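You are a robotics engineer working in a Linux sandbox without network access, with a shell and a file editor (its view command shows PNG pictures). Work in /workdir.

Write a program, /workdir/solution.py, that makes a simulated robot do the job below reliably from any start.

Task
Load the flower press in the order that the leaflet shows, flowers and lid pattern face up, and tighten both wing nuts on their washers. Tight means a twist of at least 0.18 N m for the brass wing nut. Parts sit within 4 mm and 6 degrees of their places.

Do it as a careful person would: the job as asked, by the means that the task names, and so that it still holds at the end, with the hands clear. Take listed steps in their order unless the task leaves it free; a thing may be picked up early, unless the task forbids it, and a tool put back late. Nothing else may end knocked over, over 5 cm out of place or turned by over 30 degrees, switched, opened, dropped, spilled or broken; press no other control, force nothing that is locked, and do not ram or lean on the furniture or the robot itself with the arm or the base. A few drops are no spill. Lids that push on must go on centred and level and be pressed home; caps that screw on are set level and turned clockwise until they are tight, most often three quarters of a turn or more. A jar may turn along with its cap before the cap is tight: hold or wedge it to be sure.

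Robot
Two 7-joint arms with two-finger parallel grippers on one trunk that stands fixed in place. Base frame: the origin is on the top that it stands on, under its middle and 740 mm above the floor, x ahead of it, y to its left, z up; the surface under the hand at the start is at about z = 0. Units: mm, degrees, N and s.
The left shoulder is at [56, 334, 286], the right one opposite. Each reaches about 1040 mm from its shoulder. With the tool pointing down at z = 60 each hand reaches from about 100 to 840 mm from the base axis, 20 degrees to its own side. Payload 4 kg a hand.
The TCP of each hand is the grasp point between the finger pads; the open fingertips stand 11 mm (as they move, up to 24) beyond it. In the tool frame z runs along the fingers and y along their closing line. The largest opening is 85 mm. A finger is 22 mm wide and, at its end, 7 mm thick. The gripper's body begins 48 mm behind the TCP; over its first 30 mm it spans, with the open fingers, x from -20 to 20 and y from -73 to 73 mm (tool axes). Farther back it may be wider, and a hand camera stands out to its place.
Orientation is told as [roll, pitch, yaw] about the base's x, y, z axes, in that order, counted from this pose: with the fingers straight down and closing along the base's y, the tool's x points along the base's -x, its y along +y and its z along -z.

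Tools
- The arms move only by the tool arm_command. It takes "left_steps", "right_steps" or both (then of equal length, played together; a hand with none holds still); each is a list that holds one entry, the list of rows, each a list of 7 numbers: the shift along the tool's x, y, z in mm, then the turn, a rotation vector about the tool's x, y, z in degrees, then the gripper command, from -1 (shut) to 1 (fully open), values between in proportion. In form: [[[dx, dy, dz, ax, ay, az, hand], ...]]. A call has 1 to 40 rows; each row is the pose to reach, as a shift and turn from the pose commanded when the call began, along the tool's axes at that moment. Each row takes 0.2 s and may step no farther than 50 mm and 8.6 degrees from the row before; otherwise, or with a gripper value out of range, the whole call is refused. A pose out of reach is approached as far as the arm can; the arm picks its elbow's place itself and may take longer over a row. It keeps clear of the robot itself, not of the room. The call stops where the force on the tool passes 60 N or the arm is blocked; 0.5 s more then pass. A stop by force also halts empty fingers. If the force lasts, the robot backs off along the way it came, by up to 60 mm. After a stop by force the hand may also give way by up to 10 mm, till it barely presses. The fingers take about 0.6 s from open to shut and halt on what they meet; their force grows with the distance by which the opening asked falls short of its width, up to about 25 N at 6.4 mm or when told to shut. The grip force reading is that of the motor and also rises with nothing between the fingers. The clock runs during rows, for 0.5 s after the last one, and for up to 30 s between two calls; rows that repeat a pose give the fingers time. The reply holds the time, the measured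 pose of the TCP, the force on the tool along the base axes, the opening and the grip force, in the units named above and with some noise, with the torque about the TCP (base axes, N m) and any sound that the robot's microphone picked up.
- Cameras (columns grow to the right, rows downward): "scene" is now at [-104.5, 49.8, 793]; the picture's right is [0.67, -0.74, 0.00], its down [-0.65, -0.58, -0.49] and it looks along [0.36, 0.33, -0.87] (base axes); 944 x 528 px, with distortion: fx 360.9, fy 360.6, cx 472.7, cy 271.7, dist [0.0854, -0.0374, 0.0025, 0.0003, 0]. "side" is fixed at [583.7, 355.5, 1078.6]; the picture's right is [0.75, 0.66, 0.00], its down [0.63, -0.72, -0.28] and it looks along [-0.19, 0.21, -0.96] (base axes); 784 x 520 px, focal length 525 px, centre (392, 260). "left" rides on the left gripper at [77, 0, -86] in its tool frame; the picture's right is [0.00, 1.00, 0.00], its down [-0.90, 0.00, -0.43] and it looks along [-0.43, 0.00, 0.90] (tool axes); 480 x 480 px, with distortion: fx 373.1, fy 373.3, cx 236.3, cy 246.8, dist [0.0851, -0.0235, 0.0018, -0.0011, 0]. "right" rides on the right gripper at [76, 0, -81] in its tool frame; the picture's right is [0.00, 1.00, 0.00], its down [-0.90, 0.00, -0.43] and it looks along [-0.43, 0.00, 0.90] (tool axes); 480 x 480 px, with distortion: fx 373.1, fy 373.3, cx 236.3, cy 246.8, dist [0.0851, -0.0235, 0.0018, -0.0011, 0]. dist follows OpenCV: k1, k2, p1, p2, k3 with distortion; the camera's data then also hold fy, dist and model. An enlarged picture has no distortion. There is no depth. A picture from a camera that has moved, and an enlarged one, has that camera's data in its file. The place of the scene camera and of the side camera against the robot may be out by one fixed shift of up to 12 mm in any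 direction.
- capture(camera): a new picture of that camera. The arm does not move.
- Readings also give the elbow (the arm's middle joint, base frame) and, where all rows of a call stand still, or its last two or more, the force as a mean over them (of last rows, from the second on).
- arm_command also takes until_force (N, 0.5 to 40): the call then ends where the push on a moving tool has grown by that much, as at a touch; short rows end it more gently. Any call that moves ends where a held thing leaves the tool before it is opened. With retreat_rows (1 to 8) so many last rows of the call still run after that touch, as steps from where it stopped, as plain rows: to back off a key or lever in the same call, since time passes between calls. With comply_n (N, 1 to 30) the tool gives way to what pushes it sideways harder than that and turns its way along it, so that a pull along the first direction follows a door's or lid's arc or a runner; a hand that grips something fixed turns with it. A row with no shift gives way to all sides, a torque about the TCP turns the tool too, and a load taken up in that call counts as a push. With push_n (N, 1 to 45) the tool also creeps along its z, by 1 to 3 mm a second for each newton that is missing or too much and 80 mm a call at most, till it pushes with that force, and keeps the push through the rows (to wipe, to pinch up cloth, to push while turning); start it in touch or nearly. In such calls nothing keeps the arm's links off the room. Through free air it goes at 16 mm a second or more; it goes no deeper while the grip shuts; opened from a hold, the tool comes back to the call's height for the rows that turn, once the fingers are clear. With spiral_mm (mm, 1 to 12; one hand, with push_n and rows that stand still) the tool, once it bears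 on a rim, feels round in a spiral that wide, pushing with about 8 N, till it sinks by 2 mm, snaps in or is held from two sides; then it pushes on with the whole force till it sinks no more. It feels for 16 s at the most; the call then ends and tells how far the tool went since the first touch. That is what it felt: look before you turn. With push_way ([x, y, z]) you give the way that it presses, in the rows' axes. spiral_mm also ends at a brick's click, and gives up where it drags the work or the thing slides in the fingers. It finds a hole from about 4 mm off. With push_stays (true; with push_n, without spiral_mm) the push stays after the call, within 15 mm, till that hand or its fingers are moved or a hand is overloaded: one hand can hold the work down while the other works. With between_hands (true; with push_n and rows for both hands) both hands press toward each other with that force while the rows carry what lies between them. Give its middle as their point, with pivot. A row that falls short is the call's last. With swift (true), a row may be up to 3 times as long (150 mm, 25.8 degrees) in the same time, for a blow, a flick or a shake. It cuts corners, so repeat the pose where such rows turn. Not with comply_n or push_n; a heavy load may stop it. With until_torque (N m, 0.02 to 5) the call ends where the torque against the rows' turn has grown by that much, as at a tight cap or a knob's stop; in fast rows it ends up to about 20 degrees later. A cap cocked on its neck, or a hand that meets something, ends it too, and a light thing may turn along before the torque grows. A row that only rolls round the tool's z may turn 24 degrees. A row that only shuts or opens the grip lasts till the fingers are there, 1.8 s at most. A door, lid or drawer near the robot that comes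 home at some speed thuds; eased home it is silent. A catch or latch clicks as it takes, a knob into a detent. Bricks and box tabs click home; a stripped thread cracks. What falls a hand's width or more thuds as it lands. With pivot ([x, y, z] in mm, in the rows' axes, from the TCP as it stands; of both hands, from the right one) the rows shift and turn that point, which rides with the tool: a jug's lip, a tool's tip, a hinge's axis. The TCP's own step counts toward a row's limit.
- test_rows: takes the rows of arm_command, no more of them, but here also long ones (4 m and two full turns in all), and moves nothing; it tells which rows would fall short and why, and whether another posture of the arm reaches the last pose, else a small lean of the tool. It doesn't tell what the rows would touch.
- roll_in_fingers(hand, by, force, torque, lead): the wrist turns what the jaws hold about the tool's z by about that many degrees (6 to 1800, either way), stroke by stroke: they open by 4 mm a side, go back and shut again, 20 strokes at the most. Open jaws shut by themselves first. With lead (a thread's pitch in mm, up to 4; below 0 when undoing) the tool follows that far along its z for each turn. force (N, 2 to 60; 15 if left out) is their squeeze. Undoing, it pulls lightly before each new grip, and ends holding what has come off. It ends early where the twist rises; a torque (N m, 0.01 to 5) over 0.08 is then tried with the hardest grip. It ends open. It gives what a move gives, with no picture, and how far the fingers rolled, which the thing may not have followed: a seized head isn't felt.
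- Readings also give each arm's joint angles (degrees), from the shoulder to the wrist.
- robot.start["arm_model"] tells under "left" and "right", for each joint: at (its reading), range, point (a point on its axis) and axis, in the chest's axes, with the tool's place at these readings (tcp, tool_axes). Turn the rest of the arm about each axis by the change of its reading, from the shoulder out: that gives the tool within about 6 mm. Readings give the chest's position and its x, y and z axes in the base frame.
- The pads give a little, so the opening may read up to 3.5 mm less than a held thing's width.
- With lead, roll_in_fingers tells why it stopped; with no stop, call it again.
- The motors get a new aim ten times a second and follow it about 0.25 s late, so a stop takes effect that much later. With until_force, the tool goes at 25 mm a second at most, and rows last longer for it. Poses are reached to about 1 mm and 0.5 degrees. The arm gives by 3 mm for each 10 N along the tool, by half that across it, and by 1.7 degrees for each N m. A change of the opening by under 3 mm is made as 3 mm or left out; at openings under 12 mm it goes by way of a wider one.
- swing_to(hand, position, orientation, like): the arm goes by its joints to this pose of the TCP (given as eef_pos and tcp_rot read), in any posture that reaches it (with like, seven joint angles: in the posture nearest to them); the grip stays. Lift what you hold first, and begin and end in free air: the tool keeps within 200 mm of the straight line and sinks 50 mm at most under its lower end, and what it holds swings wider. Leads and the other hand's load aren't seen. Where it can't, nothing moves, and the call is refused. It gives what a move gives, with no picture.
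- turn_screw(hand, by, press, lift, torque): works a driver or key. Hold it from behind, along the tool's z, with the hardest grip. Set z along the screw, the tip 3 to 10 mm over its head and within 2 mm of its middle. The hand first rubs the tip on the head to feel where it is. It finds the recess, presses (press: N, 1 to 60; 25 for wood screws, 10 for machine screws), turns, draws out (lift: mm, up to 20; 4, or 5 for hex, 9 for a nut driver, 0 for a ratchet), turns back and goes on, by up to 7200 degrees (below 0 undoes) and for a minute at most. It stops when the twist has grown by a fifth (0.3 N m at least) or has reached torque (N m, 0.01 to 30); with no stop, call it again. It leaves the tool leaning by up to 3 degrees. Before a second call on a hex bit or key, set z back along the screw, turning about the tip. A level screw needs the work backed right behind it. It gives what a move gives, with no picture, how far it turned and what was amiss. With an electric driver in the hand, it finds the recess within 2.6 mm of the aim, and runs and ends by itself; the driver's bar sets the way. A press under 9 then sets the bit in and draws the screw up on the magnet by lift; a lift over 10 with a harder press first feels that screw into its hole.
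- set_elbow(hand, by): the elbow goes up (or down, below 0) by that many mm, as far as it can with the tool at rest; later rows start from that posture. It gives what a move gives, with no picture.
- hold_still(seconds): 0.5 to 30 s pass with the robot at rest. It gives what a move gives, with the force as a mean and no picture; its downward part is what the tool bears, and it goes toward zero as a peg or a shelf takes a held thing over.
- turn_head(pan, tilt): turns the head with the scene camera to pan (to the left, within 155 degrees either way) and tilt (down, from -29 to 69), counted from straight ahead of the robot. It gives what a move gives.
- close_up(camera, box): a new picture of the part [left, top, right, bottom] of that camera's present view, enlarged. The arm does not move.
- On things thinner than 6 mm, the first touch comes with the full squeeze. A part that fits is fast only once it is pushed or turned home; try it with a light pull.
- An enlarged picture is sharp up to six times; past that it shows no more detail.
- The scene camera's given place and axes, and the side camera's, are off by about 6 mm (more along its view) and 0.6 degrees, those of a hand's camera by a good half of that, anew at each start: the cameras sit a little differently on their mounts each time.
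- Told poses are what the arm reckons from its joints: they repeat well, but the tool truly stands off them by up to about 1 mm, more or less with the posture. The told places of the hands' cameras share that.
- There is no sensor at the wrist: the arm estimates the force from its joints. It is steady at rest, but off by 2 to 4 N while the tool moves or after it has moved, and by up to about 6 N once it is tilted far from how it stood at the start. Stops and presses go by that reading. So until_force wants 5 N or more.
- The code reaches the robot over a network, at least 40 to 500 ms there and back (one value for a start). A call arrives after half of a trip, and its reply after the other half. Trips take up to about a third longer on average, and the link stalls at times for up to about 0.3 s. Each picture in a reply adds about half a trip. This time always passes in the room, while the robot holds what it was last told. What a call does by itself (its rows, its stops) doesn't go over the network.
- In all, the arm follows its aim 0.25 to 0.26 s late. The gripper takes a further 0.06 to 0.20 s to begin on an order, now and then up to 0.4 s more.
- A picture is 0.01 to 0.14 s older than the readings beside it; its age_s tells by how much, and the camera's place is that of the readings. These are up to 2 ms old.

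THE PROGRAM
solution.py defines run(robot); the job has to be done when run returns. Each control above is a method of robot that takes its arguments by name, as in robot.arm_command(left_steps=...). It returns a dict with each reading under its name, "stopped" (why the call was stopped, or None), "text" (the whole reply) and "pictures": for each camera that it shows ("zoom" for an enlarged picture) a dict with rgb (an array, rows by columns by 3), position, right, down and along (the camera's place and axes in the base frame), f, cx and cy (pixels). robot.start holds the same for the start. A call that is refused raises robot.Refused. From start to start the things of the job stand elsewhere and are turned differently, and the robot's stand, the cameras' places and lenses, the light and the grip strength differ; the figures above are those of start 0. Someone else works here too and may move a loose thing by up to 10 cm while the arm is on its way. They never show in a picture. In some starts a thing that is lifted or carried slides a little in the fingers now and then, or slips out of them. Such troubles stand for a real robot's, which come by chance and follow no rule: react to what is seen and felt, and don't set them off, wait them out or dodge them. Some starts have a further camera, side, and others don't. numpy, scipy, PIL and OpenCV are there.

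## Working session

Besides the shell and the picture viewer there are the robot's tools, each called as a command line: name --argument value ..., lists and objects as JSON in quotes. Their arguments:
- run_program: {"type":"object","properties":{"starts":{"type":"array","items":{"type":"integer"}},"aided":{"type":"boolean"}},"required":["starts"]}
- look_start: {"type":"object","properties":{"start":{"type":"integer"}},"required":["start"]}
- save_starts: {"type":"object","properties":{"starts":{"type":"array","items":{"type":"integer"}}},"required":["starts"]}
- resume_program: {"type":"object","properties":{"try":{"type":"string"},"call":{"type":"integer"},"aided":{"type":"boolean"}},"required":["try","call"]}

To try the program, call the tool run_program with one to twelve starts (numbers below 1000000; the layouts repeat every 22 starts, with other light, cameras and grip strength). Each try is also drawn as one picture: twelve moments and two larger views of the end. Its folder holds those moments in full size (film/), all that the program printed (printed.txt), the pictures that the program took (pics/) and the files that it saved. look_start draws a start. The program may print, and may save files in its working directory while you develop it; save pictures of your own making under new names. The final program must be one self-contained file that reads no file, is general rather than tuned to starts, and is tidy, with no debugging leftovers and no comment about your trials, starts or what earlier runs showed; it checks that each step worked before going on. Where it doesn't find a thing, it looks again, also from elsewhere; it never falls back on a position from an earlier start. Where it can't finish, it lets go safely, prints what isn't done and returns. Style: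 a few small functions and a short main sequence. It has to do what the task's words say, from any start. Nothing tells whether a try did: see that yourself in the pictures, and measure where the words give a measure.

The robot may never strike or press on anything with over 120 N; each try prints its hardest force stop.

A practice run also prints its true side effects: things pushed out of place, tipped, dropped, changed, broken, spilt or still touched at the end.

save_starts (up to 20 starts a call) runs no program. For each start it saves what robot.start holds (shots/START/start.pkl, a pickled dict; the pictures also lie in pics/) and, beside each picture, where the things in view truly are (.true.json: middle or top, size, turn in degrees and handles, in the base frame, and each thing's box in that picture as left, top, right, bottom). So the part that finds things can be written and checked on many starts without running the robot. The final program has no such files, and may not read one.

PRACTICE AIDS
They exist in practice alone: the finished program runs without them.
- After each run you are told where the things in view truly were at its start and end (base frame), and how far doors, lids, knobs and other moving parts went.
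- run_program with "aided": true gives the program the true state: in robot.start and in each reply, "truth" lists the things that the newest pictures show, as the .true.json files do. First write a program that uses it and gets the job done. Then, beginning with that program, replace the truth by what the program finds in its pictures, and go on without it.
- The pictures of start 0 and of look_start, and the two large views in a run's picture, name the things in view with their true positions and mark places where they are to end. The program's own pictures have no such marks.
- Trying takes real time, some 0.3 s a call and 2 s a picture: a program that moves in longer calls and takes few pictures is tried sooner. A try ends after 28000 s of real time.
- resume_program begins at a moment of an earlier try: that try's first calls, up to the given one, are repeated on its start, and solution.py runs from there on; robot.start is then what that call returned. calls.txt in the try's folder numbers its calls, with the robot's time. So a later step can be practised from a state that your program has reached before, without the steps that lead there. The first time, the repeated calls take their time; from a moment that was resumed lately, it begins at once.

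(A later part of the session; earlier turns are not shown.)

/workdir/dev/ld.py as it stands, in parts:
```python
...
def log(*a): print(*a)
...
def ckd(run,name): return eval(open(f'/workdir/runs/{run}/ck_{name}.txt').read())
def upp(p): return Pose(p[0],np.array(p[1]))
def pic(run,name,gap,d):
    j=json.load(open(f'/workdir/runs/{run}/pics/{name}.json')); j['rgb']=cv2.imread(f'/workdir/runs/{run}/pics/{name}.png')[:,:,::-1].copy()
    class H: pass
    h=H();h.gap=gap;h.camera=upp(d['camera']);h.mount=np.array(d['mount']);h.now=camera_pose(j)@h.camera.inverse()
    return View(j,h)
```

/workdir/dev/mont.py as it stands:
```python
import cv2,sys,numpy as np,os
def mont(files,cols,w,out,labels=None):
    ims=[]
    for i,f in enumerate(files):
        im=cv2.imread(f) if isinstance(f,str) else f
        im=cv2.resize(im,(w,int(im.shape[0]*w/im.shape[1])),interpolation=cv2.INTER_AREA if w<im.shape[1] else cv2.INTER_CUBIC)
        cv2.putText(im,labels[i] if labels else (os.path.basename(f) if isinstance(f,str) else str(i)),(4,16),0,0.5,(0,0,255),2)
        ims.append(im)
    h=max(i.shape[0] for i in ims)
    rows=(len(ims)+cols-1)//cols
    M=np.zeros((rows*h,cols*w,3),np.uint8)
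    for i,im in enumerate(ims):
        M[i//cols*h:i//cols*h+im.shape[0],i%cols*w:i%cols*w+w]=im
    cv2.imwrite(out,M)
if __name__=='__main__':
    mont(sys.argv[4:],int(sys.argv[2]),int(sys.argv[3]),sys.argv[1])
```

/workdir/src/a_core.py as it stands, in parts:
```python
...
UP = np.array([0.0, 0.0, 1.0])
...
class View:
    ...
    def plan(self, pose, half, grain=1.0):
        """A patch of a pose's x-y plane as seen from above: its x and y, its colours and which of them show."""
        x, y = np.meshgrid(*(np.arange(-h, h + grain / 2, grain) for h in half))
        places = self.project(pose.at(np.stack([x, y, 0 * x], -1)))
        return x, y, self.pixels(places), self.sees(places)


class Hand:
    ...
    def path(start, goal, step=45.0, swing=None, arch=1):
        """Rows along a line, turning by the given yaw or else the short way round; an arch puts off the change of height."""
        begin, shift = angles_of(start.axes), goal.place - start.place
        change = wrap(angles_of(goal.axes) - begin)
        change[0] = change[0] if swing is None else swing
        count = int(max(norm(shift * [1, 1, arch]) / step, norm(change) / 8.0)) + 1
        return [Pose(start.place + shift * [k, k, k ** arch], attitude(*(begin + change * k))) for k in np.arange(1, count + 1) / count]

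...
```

run_program --starts '[2,6,10]'

```text
start 2: the program crashed; ended at 116 s after 78 calls; force stops 0; side effects: none; picture: runs/038_start2/film.png
truly, at the start (base frame, mm): flower press base middle [419.0, 581.0, 33.0], turned -179.0 degrees; corrugated card layer middle [651.0, 648.0, 14.0], turned -177.0 degrees; blue daisy blotter middle [169.0, 498.0, 14.0], turned 179.0 degrees; corrugated card layer middle [170.0, 581.0, 14.0], turned 179.0 degrees; cream fern blotter middle [655.0, 565.0, 14.0], turned -177.0 degrees; corrugated card layer middle [660.0, 482.0, 14.0], turned -177.0 degrees; pink viola blotter middle [172.0, 664.0, 14.0], turned 179.0 degrees; corrugated card layer middle [168.0, 415.0, 14.0], turned 179.0 degrees; wooden press lid middle [664.0, 399.0, 17.0], turned -177.0 degrees; steel washer middle [452.0, 388.0, 16.0], turned 179.0 degrees; steel washer middle [402.0, 388.0, 16.0], turned 179.0 degrees; brass wing nut middle [443.0, 655.0, 6.0], turned 61.0 degrees; brass wing nut middle [377.0, 474.0, 6.0], turned -173.0 degrees; flower press leaflet middle [523.0, 221.0, 133.0], turned -176.0 degrees; white tray middle [580.0, -35.0, 12.0], turned 0.0 degrees; pink mailer left front ear middle [-117.0, 654.0, 2.0], turned to -0.0 degrees (shut 90.0, open 0.0)
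truly, at the end (base frame, mm): flower press base middle [421.0, 581.0, 32.0], turned -179.0 degrees; corrugated card layer middle [651.0, 648.0, 14.0], turned -177.0 degrees; blue daisy blotter middle [169.0, 498.0, 14.0], turned 179.0 degrees; corrugated card layer middle [170.0, 581.0, 14.0], turned 179.0 degrees; cream fern blotter middle [655.0, 565.0, 14.0], turned -177.0 degrees; corrugated card layer middle [660.0, 482.0, 14.0], turned -177.0 degrees; pink viola blotter middle [172.0, 664.0, 14.0], turned 179.0 degrees; corrugated card layer middle [168.0, 415.0, 14.0], turned 179.0 degrees; wooden press lid middle [664.0, 399.0, 17.0], turned -177.0 degrees; steel washer middle [452.0, 388.0, 16.0], turned 179.0 degrees; steel washer middle [425.0, 574.0, 16.0], turned -178.0 degrees; brass wing nut middle [443.0, 655.0, 6.0], turned 61.0 degrees; brass wing nut middle [377.0, 474.0, 6.0], turned -173.0 degrees; hardware block middle [427.0, 388.0, 8.0], turned 179.0 degrees; ribbed drying rack middle [657.0, 523.0, 6.0], turned -177.0 degrees; ribbed drying rack middle [170.0, 540.0, 6.0], turned 179.0 degrees
truly, parts that move: pink mailer left front ear turns from 90 (shut) to 0 (open) degrees: -0 at the start, -0 to -0 on the way, -0 at the end
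Traceback (most recent call last):
  File "solution.py", line 1557, in run
    for g in seq: hand.grip(g);gs.append((hand.gap,hand.reply[side+'_gripper_force']))
                  ~~~~~~~~~^^^
  File "solution.py", line 255, in grip
    self.play([self.aim])
    ~~~~~~~~~^^^^^^^^^^^^
  File "solution.py", line 221, in play
    raise Trouble('the part has slipped out of the fingers')
<run_path>.Trouble: the part has slipped out of the fingers

start 6: the program ran to its end; ended at 338 s after 273 calls; force stops 0; side effects: none; picture: runs/038_start6/film.png
truly, at the start (base frame, mm): flower press base middle [407.0, 576.0, 33.0], turned 26.0 degrees; corrugated card layer middle [655.0, 653.0, 14.0], turned 178.0 degrees; blue daisy blotter middle [197.0, 476.0, 14.0], turned -176.0 degrees; corrugated card layer middle [191.0, 559.0, 14.0], turned -176.0 degrees; cream fern blotter middle [652.0, 571.0, 14.0], turned 178.0 degrees; corrugated card layer middle [649.0, 488.0, 14.0], turned 178.0 degrees; pink viola blotter middle [185.0, 642.0, 14.0], turned -176.0 degrees; corrugated card layer middle [203.0, 393.0, 14.0], turned -176.0 degrees; wooden press lid middle [646.0, 405.0, 17.0], turned 178.0 degrees; steel washer middle [442.0, 373.0, 16.0], turned -178.0 degrees; steel washer middle [392.0, 372.0, 16.0], turned -178.0 degrees; brass wing nut middle [346.0, 681.0, 6.0], turned 143.0 degrees; brass wing nut middle [408.0, 471.0, 6.0], turned -153.0 degrees; flower press leaflet middle [355.0, 213.0, 133.0], turned -177.0 degrees; white tray middle [580.0, -35.0, 12.0], turned 0.0 degrees; pressing block middle [290.0, -200.0, 18.0], turned 20.0 degrees
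truly, at the end (base frame, mm): flower press base middle [412.0, 577.0, 33.0], turned 26.0 degrees; corrugated card layer middle [655.0, 653.0, 14.0], turned 178.0 degrees; blue daisy blotter middle [197.0, 476.0, 14.0], turned -176.0 degrees; corrugated card layer middle [191.0, 559.0, 14.0], turned -176.0 degrees; cream fern blotter middle [652.0, 571.0, 14.0], turned 178.0 degrees; corrugated card layer middle [649.0, 488.0, 14.0], turned 178.0 degrees; pink viola blotter middle [185.0, 642.0, 14.0], turned -176.0 degrees; corrugated card layer middle [203.0, 393.0, 14.0], turned -176.0 degrees; wooden press lid middle [646.0, 405.0, 17.0], turned 178.0 degrees; steel washer middle [442.0, 373.0, 16.0], turned -178.0 degrees; steel washer middle [407.0, 575.0, 17.0], turned -176.0 degrees; brass wing nut middle [346.0, 681.0, 6.0], turned 143.0 degrees; brass wing nut middle [408.0, 471.0, 6.0], turned -153.0 degrees; hardware block middle [417.0, 372.0, 8.0], turned -178.0 degrees; ribbed drying rack middle [651.0, 529.0, 6.0], turned 178.0 degrees; ribbed drying rack middle [194.0, 518.0, 6.0], turned -176.0 degrees

start 10: the program crashed; ended at 243 s after 170 calls; force stops 0; side effects: press base is still touched; press washer is still touched; picture: runs/038_start10/film.png
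truly, at the start (base frame, mm): flower press base middle [415.0, 494.0, 33.0], turned 169.0 degrees; corrugated card layer middle [631.0, 671.0, 14.0], turned -176.0 degrees; blue daisy blotter middle [187.0, 509.0, 14.0], turned -174.0 degrees; corrugated card layer middle [178.0, 591.0, 14.0], turned -174.0 degrees; cream fern blotter middle [637.0, 588.0, 14.0], turned -176.0 degrees; corrugated card layer middle [643.0, 505.0, 14.0], turned -176.0 degrees; pink viola blotter middle [169.0, 674.0, 14.0], turned -174.0 degrees; corrugated card layer middle [196.0, 426.0, 14.0], turned -174.0 degrees; wooden press lid middle [649.0, 422.0, 17.0], turned -176.0 degrees; steel washer middle [430.0, 399.0, 16.0], turned -176.0 degrees; steel washer middle [380.0, 395.0, 16.0], turned -176.0 degrees; brass wing nut middle [423.0, 641.0, 6.0], turned 143.0 degrees; brass wing nut middle [399.0, 569.0, 6.0], turned 12.0 degrees; flower press leaflet middle [424.0, 227.0, 133.0], turned -175.0 degrees; hardware block middle [405.0, 397.0, 8.0], turned -176.0 degrees; ribbed drying rack middle [640.0, 547.0, 6.0], turned -176.0 degrees
truly, at the end (base frame, mm): flower press base middle [423.0, 492.0, 32.0], turned 169.0 degrees; corrugated card layer middle [631.0, 671.0, 14.0], turned -176.0 degrees; blue daisy blotter middle [187.0, 509.0, 14.0], turned -174.0 degrees; corrugated card layer middle [178.0, 591.0, 14.0], turned -174.0 degrees; cream fern blotter middle [637.0, 588.0, 14.0], turned -176.0 degrees; corrugated card layer middle [643.0, 505.0, 14.0], turned -176.0 degrees; pink viola blotter middle [169.0, 674.0, 14.0], turned -174.0 degrees; corrugated card layer middle [196.0, 426.0, 14.0], turned -174.0 degrees; wooden press lid middle [649.0, 422.0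, 17.0], turned -176.0 degrees; steel washer middle [416.0, 493.0, 16.0], turned -172.0 degrees; steel washer middle [380.0, 395.0, 16.0], turned -176.0 degrees; brass wing nut middle [423.0, 641.0, 6.0], turned 143.0 degrees; brass wing nut middle [399.0, 569.0, 6.0], turned 12.0 degrees; hardware block middle [405.0, 397.0, 8.0], turned -176.0 degrees; ribbed drying rack middle [640.0, 547.0, 6.0], turned -176.0 degrees; flower press leaflet middle [424.0, 227.0, 133.0], turned -175.0 degrees
Traceback (most recent call last):
  File "solution.py", line 1557, in run
    for g in seq: hand.grip(g);gs.append((hand.gap,hand.reply[side+'_gripper_force']))
                  ~~~~~~~~~^^^
  File "solution.py", line 255, in grip
    self.play([self.aim])
    ~~~~~~~~~^^^^^^^^^^^^
  File "solution.py", line 221, in play
    raise Trouble('the part has slipped out of the fingers')
<run_path>.Trouble: the part has slipped out of the fingers
```

```bash
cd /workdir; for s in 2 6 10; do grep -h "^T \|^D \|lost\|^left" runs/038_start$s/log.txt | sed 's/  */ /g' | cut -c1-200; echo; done
```

```text
T 46 -1.5 16 z-0.9 F-0.1 [(21.7, 0.0), (19.6, 8.7), (19.6, 17.2)] ['SLIP']

T 46 1.0 16 z-0.6 F-0.9 [(21.6, 0.0), (18.7, 6.5), (18.7, 18.3)] ['0.98 d[ 1. -0.8 -0.9] t3 g18.7', '0.98 d[ 1. -0.8 -0.9] t3 g18.7']
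T 39 1.0 16 z-0.7 F-0.9 [(21.6, 0.1), (18.7, 6.3), (18.7, 17.1)] ['1.00 d[ 0.5 -0.4 -0.6] t1 g18.7', '1.00 d[ 0.5 -0.4 -0.6] t1 g18.7']
T 32 -1.5 16 z-0.6 F0.0 [(22.0, 0.6), (19.1, 6.2), (19.1, 17.6)] ['1.00 d[ 0. 0. -1.1] t3 g19.1', '1.00 d[ 0.1 0.1 -1.1] t2 g19.1']
T 46 -1.5 16 z-0.6 F-1.4 [(21.6, 0.1), (19.1, 7.0), (19.1, 16.7)] ['0.99 d[ 0.2 -0.6 -0.7] t2 g19.1', '0.99 d[ 0.2 -0.6 -0.7] t3 g19.1']
T 39 -1.5 16 z-1.0 F0.0 [(22.0, 0.1), (19.1, 5.8), (19.1, 17.7)] ['1.00 d[-0.2 -0.2 -0.6] t1 g19.1', '1.00 d[-0.2 -0.2 -0.6] t1 g19.1']
T 32 0.0 16 z-0.7 F2.4 [(21.6, 0.1), (18.7, 6.1), (18.7, 17.6)] ['1.00 d[ 0.4 0.2 -1.2] t2 g18.7', '1.00 d[ 0.4 0.2 -1.2] t2 g18.7']
T 46 0.0 16 z-0.7 F-0.3 [(21.6, 0.0), (19.1, 7.6), (18.7, 16.9)] ['0.99 d[ 0.3 -0.3 -0.9] t3 g18.7', '0.99 d[ 0.3 -0.3 -0.9] t3 g18.7']
T 39 -3.0 16 z-0.8 F-0.2 [(22.3, 0.0), (18.7, 4.9), (18.7, 17.4)] ['1.00 d[ 0.5 0.2 -0.4] t2 g18.7', '1.00 d[ 0.5 0.2 -0.4] t2 g18.7']
T 32 -3.0 16 z-0.6 F-0.3 [(22.0, 0.0), (19.1, 0.9), (18.7, 17.0)] ['1.00 d[ 0.6 0.2 -1.6] t4 g18.7', '1.00 d[ 0.6 0.2 -1.6] t4 g18.7']
D [23. 11. 0.] 0 z-0.8 [-0.3 0.9 1.4] [-0.1 1. 1. ] [-0.4 0.1 0.3] moved [-0.1 0. -0.2] 0.89 0
D [-23. -11. -0.] 1.5 z-1.0 [-0.6 -0.5 2.8] [-1.5 -1.2 6.6] [0.2 0.8 2. ] moved [-0.4 -0.4 0.1] 0.86 0
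D [ 21. -45. -0.] 1.5 z-0.8 [-1.9 0.1 1.6] [-2.9 -0.4 5.7] [-0.1 -0.2 -0.1] moved [ 31.9 -69.7 -15.9] 0.27 0
lost [417.43 475.26 7.13] ypr[ -0.01 -39.53 -3.76] s0.46/1.00

T 46 -1.5 16 z-0.7 F1.0 [(22.0, 0.6), (19.1, 7.4), (19.1, 15.3)] ['0.99 d[-0. -0.4 -0.3] t2 g19.1', '0.99 d[-0. -0.4 -0.4] t2 g19.1']
T 39 0.0 16 z-0.7 F2.6 [(22.3, 0.5), (18.7, 8.1), (18.7, 18.3)] ['1.00 d[ 0. -0.1 -0.2] t2 g18.7', '1.00 d[ 0. -0.1 -0.3] t1 g18.7']
T 32 -3.0 16 z-0.8 F1.2 [(22.0, 0.4), (19.1, 1.1), (18.7, 16.4)] ['1.00 d[ 0.9 0.3 -1.4] t4 g18.7', '1.00 d[ 0.9 0.3 -1.4] t4 g18.7']
T 46 0.0 16 z-0.7 F1.6 [(22.0, 0.4), (18.7, 8.6), (18.7, 16.2)] ['0.99 d[-0.3 -0.6 -0.4] t3 g18.7', '0.99 d[-0.4 -0.6 -0.5] t3 g18.7']
T 39 0.0 16 z-0.7 F0.9 [(22.3, 0.5), (18.7, 9.0), (18.7, 15.9)] ['1.00 d[-0.1 -0.6 -0.4] t2 g18.7', '1.00 d[-0.2 -0.6 -0.5] t2 g18.7']
T 32 -1.5 16 z-0.9 F1.0 [(22.3, 1.2), (18.7, 7.9), (18.7, 18.0)] ['1.00 d[-0.1 -0. -0.7] t3 g18.7', '1.00 d[-0.1 -0. -0.7] t4 g18.7']
```

```bash
cd /workdir; sh(){ grep -v "  board\|WASHER ON\|part? .* 58.6" runs/037_start$1/log.txt | grep -B$3 -A$4 "$2" | sed 's/ypr//; s/ F \[.*q / q /; s/  */ /g' | cut -c1-130 | head -$5; }; echo == 7; sh 7 "does not lie" 5 8 30; echo == 81; sh 81 "caught on" 14 16 34; echo == 13; sh 13 "lid layer is not" 4 3 12
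```

```text
== 7
through [-1.4 0.52 57.83] [-0.09 -0.38 0. ]
tip [-0.21 0.59 0. ] 0.89
120s down [426.7 586.9 44.2] [125. -23.8 0.2] err [ 0.07 -0.42 -0.3 ] gap 54.0 q [-16 44 6 103 28 44 53] 
bolts [421.37 593.48 0.01] [125.46 0. 0. ] s0.00/0.00 [np.float64(0.92), np.float64(0.86)] 146.04
ON? daisy None
TROUBLE the layer does not lie on the stack 125.1 None
fallen [ 0.29 -1.07 23.55] [-0.14 -0.92 0.74] s0.00/0.00 2
bolts [421.58 593.23 -0.25] [125.46 0. 0. ] s0.00/0.00 [np.float64(0.96), np.float64(0.92)] 145.77
ON? daisy None
TROUBLE the layer does not lie on the stack 137.9 None
fallen [ 0.69 -1.05 23.82] [-0.11 -0.23 0.21] s0.00/0.00 2
bolts [421.57 593.13 -0.09] [125.46 0. 0. ] s0.00/0.00 [np.float64(0.92), np.float64(0.87)] 146.14
ON? daisy daisy
DONE load layer 2 (daisy) 150.3
layer card [643.07 672.31 16.91] [-0.16 -0.46 0.04] s0.97/1.00 card (0, 180, 0)
163s at grip [643.3 672.4 30.4] [179.9 0.1 -0.2] err [-0.01 -0.07 -0.38] gap 67.6 q [-28 66 6 46 -6 68 33] 
164s gripped [643.4 672.6 30.8] [179.9 0.2 -0.2] err [0.09 0.13 0.02] gap 54.0 q [-28 66 6 46 -6 68 33] 
held [ 0.03 0.5 -0.3 ] [ 0.12 -0.12 0.13] 0.99 0.71 54.0 0 0
== 81
tip [0.29 0.21 0. ] 0.89
186s down [ 609. -616. 41.3] [176.9 -0.3 0.5] err [ 0.33 -0.4 -0.29] gap 54.1 q [-22 57 11 65 -10 59 31] 
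bolts [ 609.37 -616.14 -0.09] [176.91 0. 0. ] s0.00/0.00 [np.float64(0.91), np.float64(0.87)] 146.06
ON? daisy daisy
DONE load layer 2 (daisy) 190.9
layer card [ 707.81 -765.28 16.67] [96.74 -0.22 -0.14] s0.96/1.00 card (24, 0, 0)
207s at grip [ 707.2 -756.8 32.5] [96.8 24.3 0.2] err [ 0.13 -0.14 1.45] gap 68.0 q [-16 75 38 36 -17 60 -53] 
209s gripped [ 707.1 -756.8 31.5] [96.8 24.3 0.2] err [ 0.03 -0.14 0.45] gap 54.1 q [-16 75 38 36 -17 60 -53] 
held [0.29 0.1 0.59] [ 0.05 -0.1 -0.21] 1.0 0.54 54.1 0 0
bolts [ 609.42 -615.93 0.41] [176.88 0. 0. ] s0.00/0.00 [np.float64(0.85), np.float64(0.81)] 146.44
held [-0.12 -0.07 -0.38] [-0.03 0.05 0.14] 1.0 0.54 54.1 0 0
225s entered [ 601.5 -615.4 83.1] [177.1 24.2 0. ] err [0. 0. 0.] gap 54.1 q [-40 43 -10 94 -14 23 44] stopped in row 4 (right han
held [ 0. -0. -0.05] [-0. -0.02 -0.03] 1.0 0.54 54.1 0 0
through [-0.37 0.15 68. ] [ 0.21 -0.16 -0.27]
TROUBLE the layer caught on a bolt 225.0 stopped in row 4 (right hand): the force on the tool changed by as much as was asked; the
bolts [ 609.04 -615.94 0.5 ] [176.87 0. 0. ] s0.00/0.00 [np.float64(0.94), np.float64(0.81)] 146.08
fallen [-107.04 143.59 17.38] [-80.04 -1.31 -1.36] s0.00/0.00 1
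cramp -8.8 0
layer card [ 708.17 -765.37 17.05] [96.79 -0.15 -0.38] s0.95/1.00 card (24, 0, 0)
258s at grip [ 706.8 -757. 31.9] [96.7 24.4 0.1] err [-0.37 -0.87 0.28] gap 68.7 q [-16 75 39 37 -19 60 -53] 
260s gripped [ 706.9 -757. 32.3] [96.7 24.4 0.1] err [-0.27 -0.87 0.68] gap 54.1 q [-16 75 39 37 -19 60 -53] 
held [-0. 0.66 0.05] [ 0.01 -0.09 -0.42] 1.0 0.55 54.1 0 0
bolts [ 609.42 -615.87 -0.12] [176.88 0. 0. ] s0.00/0.00 [np.float64(0.89), np.float64(0.85)] 145.45
held [-0.2 -0.08 -0.44] [-0.03 -0.02 0.24] 1.0 0.55 54.1 0 0
276s entered [ 600.7 -614.8 74.3] [177. 24.7 0. ] err [-0.42 0.15 0.14] gap 54.1 q [-40 44 -10 95 -17 21 46] 
held [ 0.02 -0.01 0.01] [-0.01 0.04 -0.07] 0.99 0.55 54.1 0 0
through [ 0.04 -0.37 58.85] [ 0.24 0.26 -0.36]
tip [1.63 0.6 0. ] 0.63
279s down [ 601.3 -615.4 46.6] [176.8 24.5 0.5] err [ 0.25 -0.33 -0.3 ] gap 54.1 q [-40 47 -10 96 -17 17 46] 
bolts [ 609.59 -616.03 0.22] [177.02 0. 0. ] s0.00/0.00 [np.float64(0.9), np.float64(0.78)] 146.3
ON? card card
== 13
bolts [402.71 606.54 0.14] [43.55 0. 0. ] s0.00/0.00 [np.float64(0.89), np.float64(0.86)] 146.37
ON? card card
DONE load layer 7 (card) 386.4
layer lid [655.66 419.35 43.83] [ 5.66 1.08 -1.94] s0.66/1.00 daisy (0, 180, 0)
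TROUBLE the lid layer is not where it was 392.3 None
layer lid [657.22 416.61 22.75] [ 5.8 -0.37 0.2 ] s0.95/1.00 lid (0, 180, 0)
404s at grip [657. 416.7 31.4] [-174.2 -0.1 0. ] err [-0.38 0.17 -0.06] gap 68.0 q [-8 56 0 70 0 55 3] 
406s gripped [657.2 416.9 31.8] [-174.2 -0.1 0. ] err [-0.18 0.37 0.34] gap 54.0 q [-8 56 0 70 0 55 3] 
```

```bash
cd /workdir && echo entered $(cat runs/03[2-7]*/log.txt | grep -c " entered ") stopped $(cat runs/03[2-7]*/log.txt | grep " entered " | grep -c stopped); grep -A2 " entered .*stopped" runs/03[2-7]*/log.txt | grep through | cut -c6-90; cat runs/03[2-7]*/log.txt | grep "^ON?" | awk '$2!=$3' | sort | uniq -c; cat > dev/t48.py <<'EOF'
exec(open('dev/ld.py').read())
ims=[]
for run in sorted(os.path.basename(r) for r in glob.glob('runs/03[67]_*')):
    if not os.path.exists(f'runs/{run}/ck_left12.txt'): continue
    d=ckd(run,'left12'); press=upp(d['bench']['press'][1]); top=d['bench']['top'][1]
    calls=[l.split() for l in open(f'runs/{run}/calls.txt') if l[0].isdigit()]
    caps=[float(c[1]) for c in calls if c[3]=='capture']
    fs=sorted(glob.glob(f'runs/{run}/pics/*_{d["side"]}.json'),key=lambda f:int(os.path.basename(f).split('_')[0]));fs=fs[len(fs)-len(caps):]
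    sel=[f for f,t in zip(fs,caps) if t<d['time']]
    for f in sel[-1:] if run!='037_start7' else [sel[-5],sel[-3],sel[-1]]:
        v=pic(run,os.path.basename(f)[:-5],68,d)
        x,y,c,shows=v.plan(press+UP*top,(86,24))
        logs=np.log(c+8);border, middle = shows & ((np.abs(y) > 21) | (np.abs(x) > 80)), shows & (np.abs(x) < 50) & (np.abs(y) < 12)
        g=np.median(logs[border],axis=0);r,gr,b=(logs[middle]-g).T
        print(run,np.median(c[border],axis=0),round(g[2]-g[0],2),np.percentile(r-b,[50,80,90,98]))
        ims.append(np.ascontiguousarray(c[:,:,::-1].astype(np.uint8)))
mont(ims,4,346,'view/a.png',['']*30)
EOF
python dev/t48.py
```

```text
entered 229 stopped 2
034_start20/log.txt-through [ 0.03 -0.59 68.96] ypr[-179.9     0.09   -0.11]
037_start81/log.txt-through [-0.37  0.15 68.  ] ypr[ 0.21 -0.16 -0.27]
      1 ON? card daisy [-1.12 -0.68 -4.42] 0.73
      1 ON? card lid [ 0.18 -1.    0.18] 0.9
      2 ON? daisy None
036_start17 [193.03 225.9  250.47] 0.25 [0.24 0.25 0.32 1.21]
036_start21 [177.85 205.92 232.38] 0.26 [0.22 0.29 0.35 1.19]
036_start38 [229.22 250.11 254.75] 0.1 [0.1  0.1  0.16 0.66]
036_start5 [176.14 216.5  238.02] 0.29 [0.14 0.18 0.26 0.91]
036_start8 [212.46 241.15 253.6 ] 0.17 [0.16 0.17 0.24 0.86]
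037_start0 [181.45 204.29 216.56] 0.17 [0.2  0.25 0.38 1.15]
037_start13 [174.16 216.81 248.  ] 0.34 [0.27 0.33 0.43 1.53]
037_start18 [208.47 239.54 252.81] 0.19 [0.18 0.19 0.24 0.76]
037_start19 [201.23 231.14 249.77] 0.21 [0.2  0.21 0.28 1.01]
037_start20 [154.34 184.19 207.22] 0.28 [0.2  0.23 0.36 1.24]
037_start6 [180.49 205.78 217.46] 0.18 [0.16 0.18 0.3  1.16]
037_start7 [249.98 254.19 254.39] 0.02 [0.02 0.02 0.06 0.42]
037_start7 [247.76 254.03 254.32] 0.03 [0.03 0.03 0.06 0.44]
037_start7 [233.51 248.98 253.52] 0.08 [0.08 0.08 0.13 0.55]
037_start81 [172.9  193.51 197.11] 0.13 [0.19 0.32 0.4  1.51]
```

View /workdir/view/a.png

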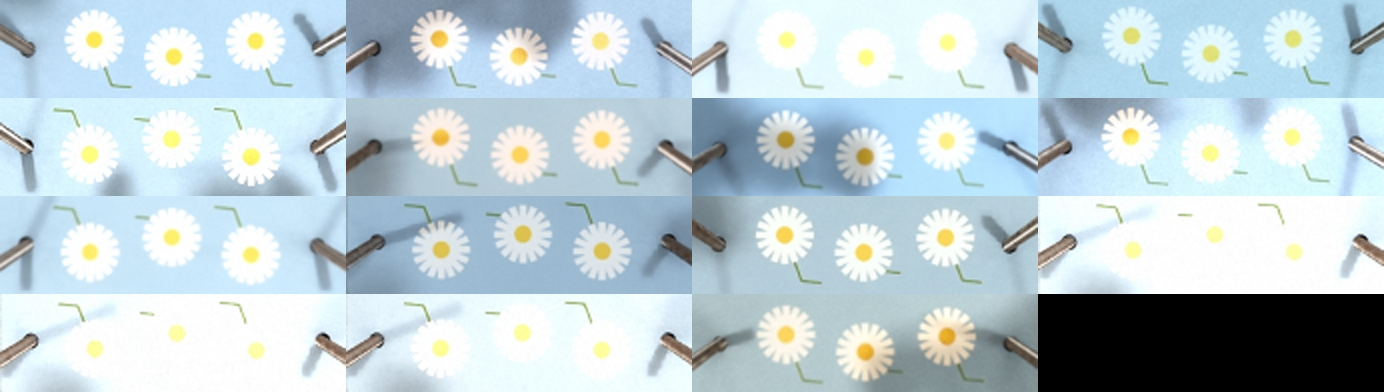

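```bash
cd /workdir && ls && wc -l src/*.py
```

```text
__pycache__
dev
old
pics
runs
shots
solution.py
src
start0
view
  342 src/a_core.py
  105 src/b_fit.py
  129 src/c_boards.py
  211 src/d_bench.py
  193 src/e_layers.py
  136 src/f_small.py
   71 src/g_washers.py
  266 src/h_nuts.py
   39 src/z_main.py
 1492 total
```

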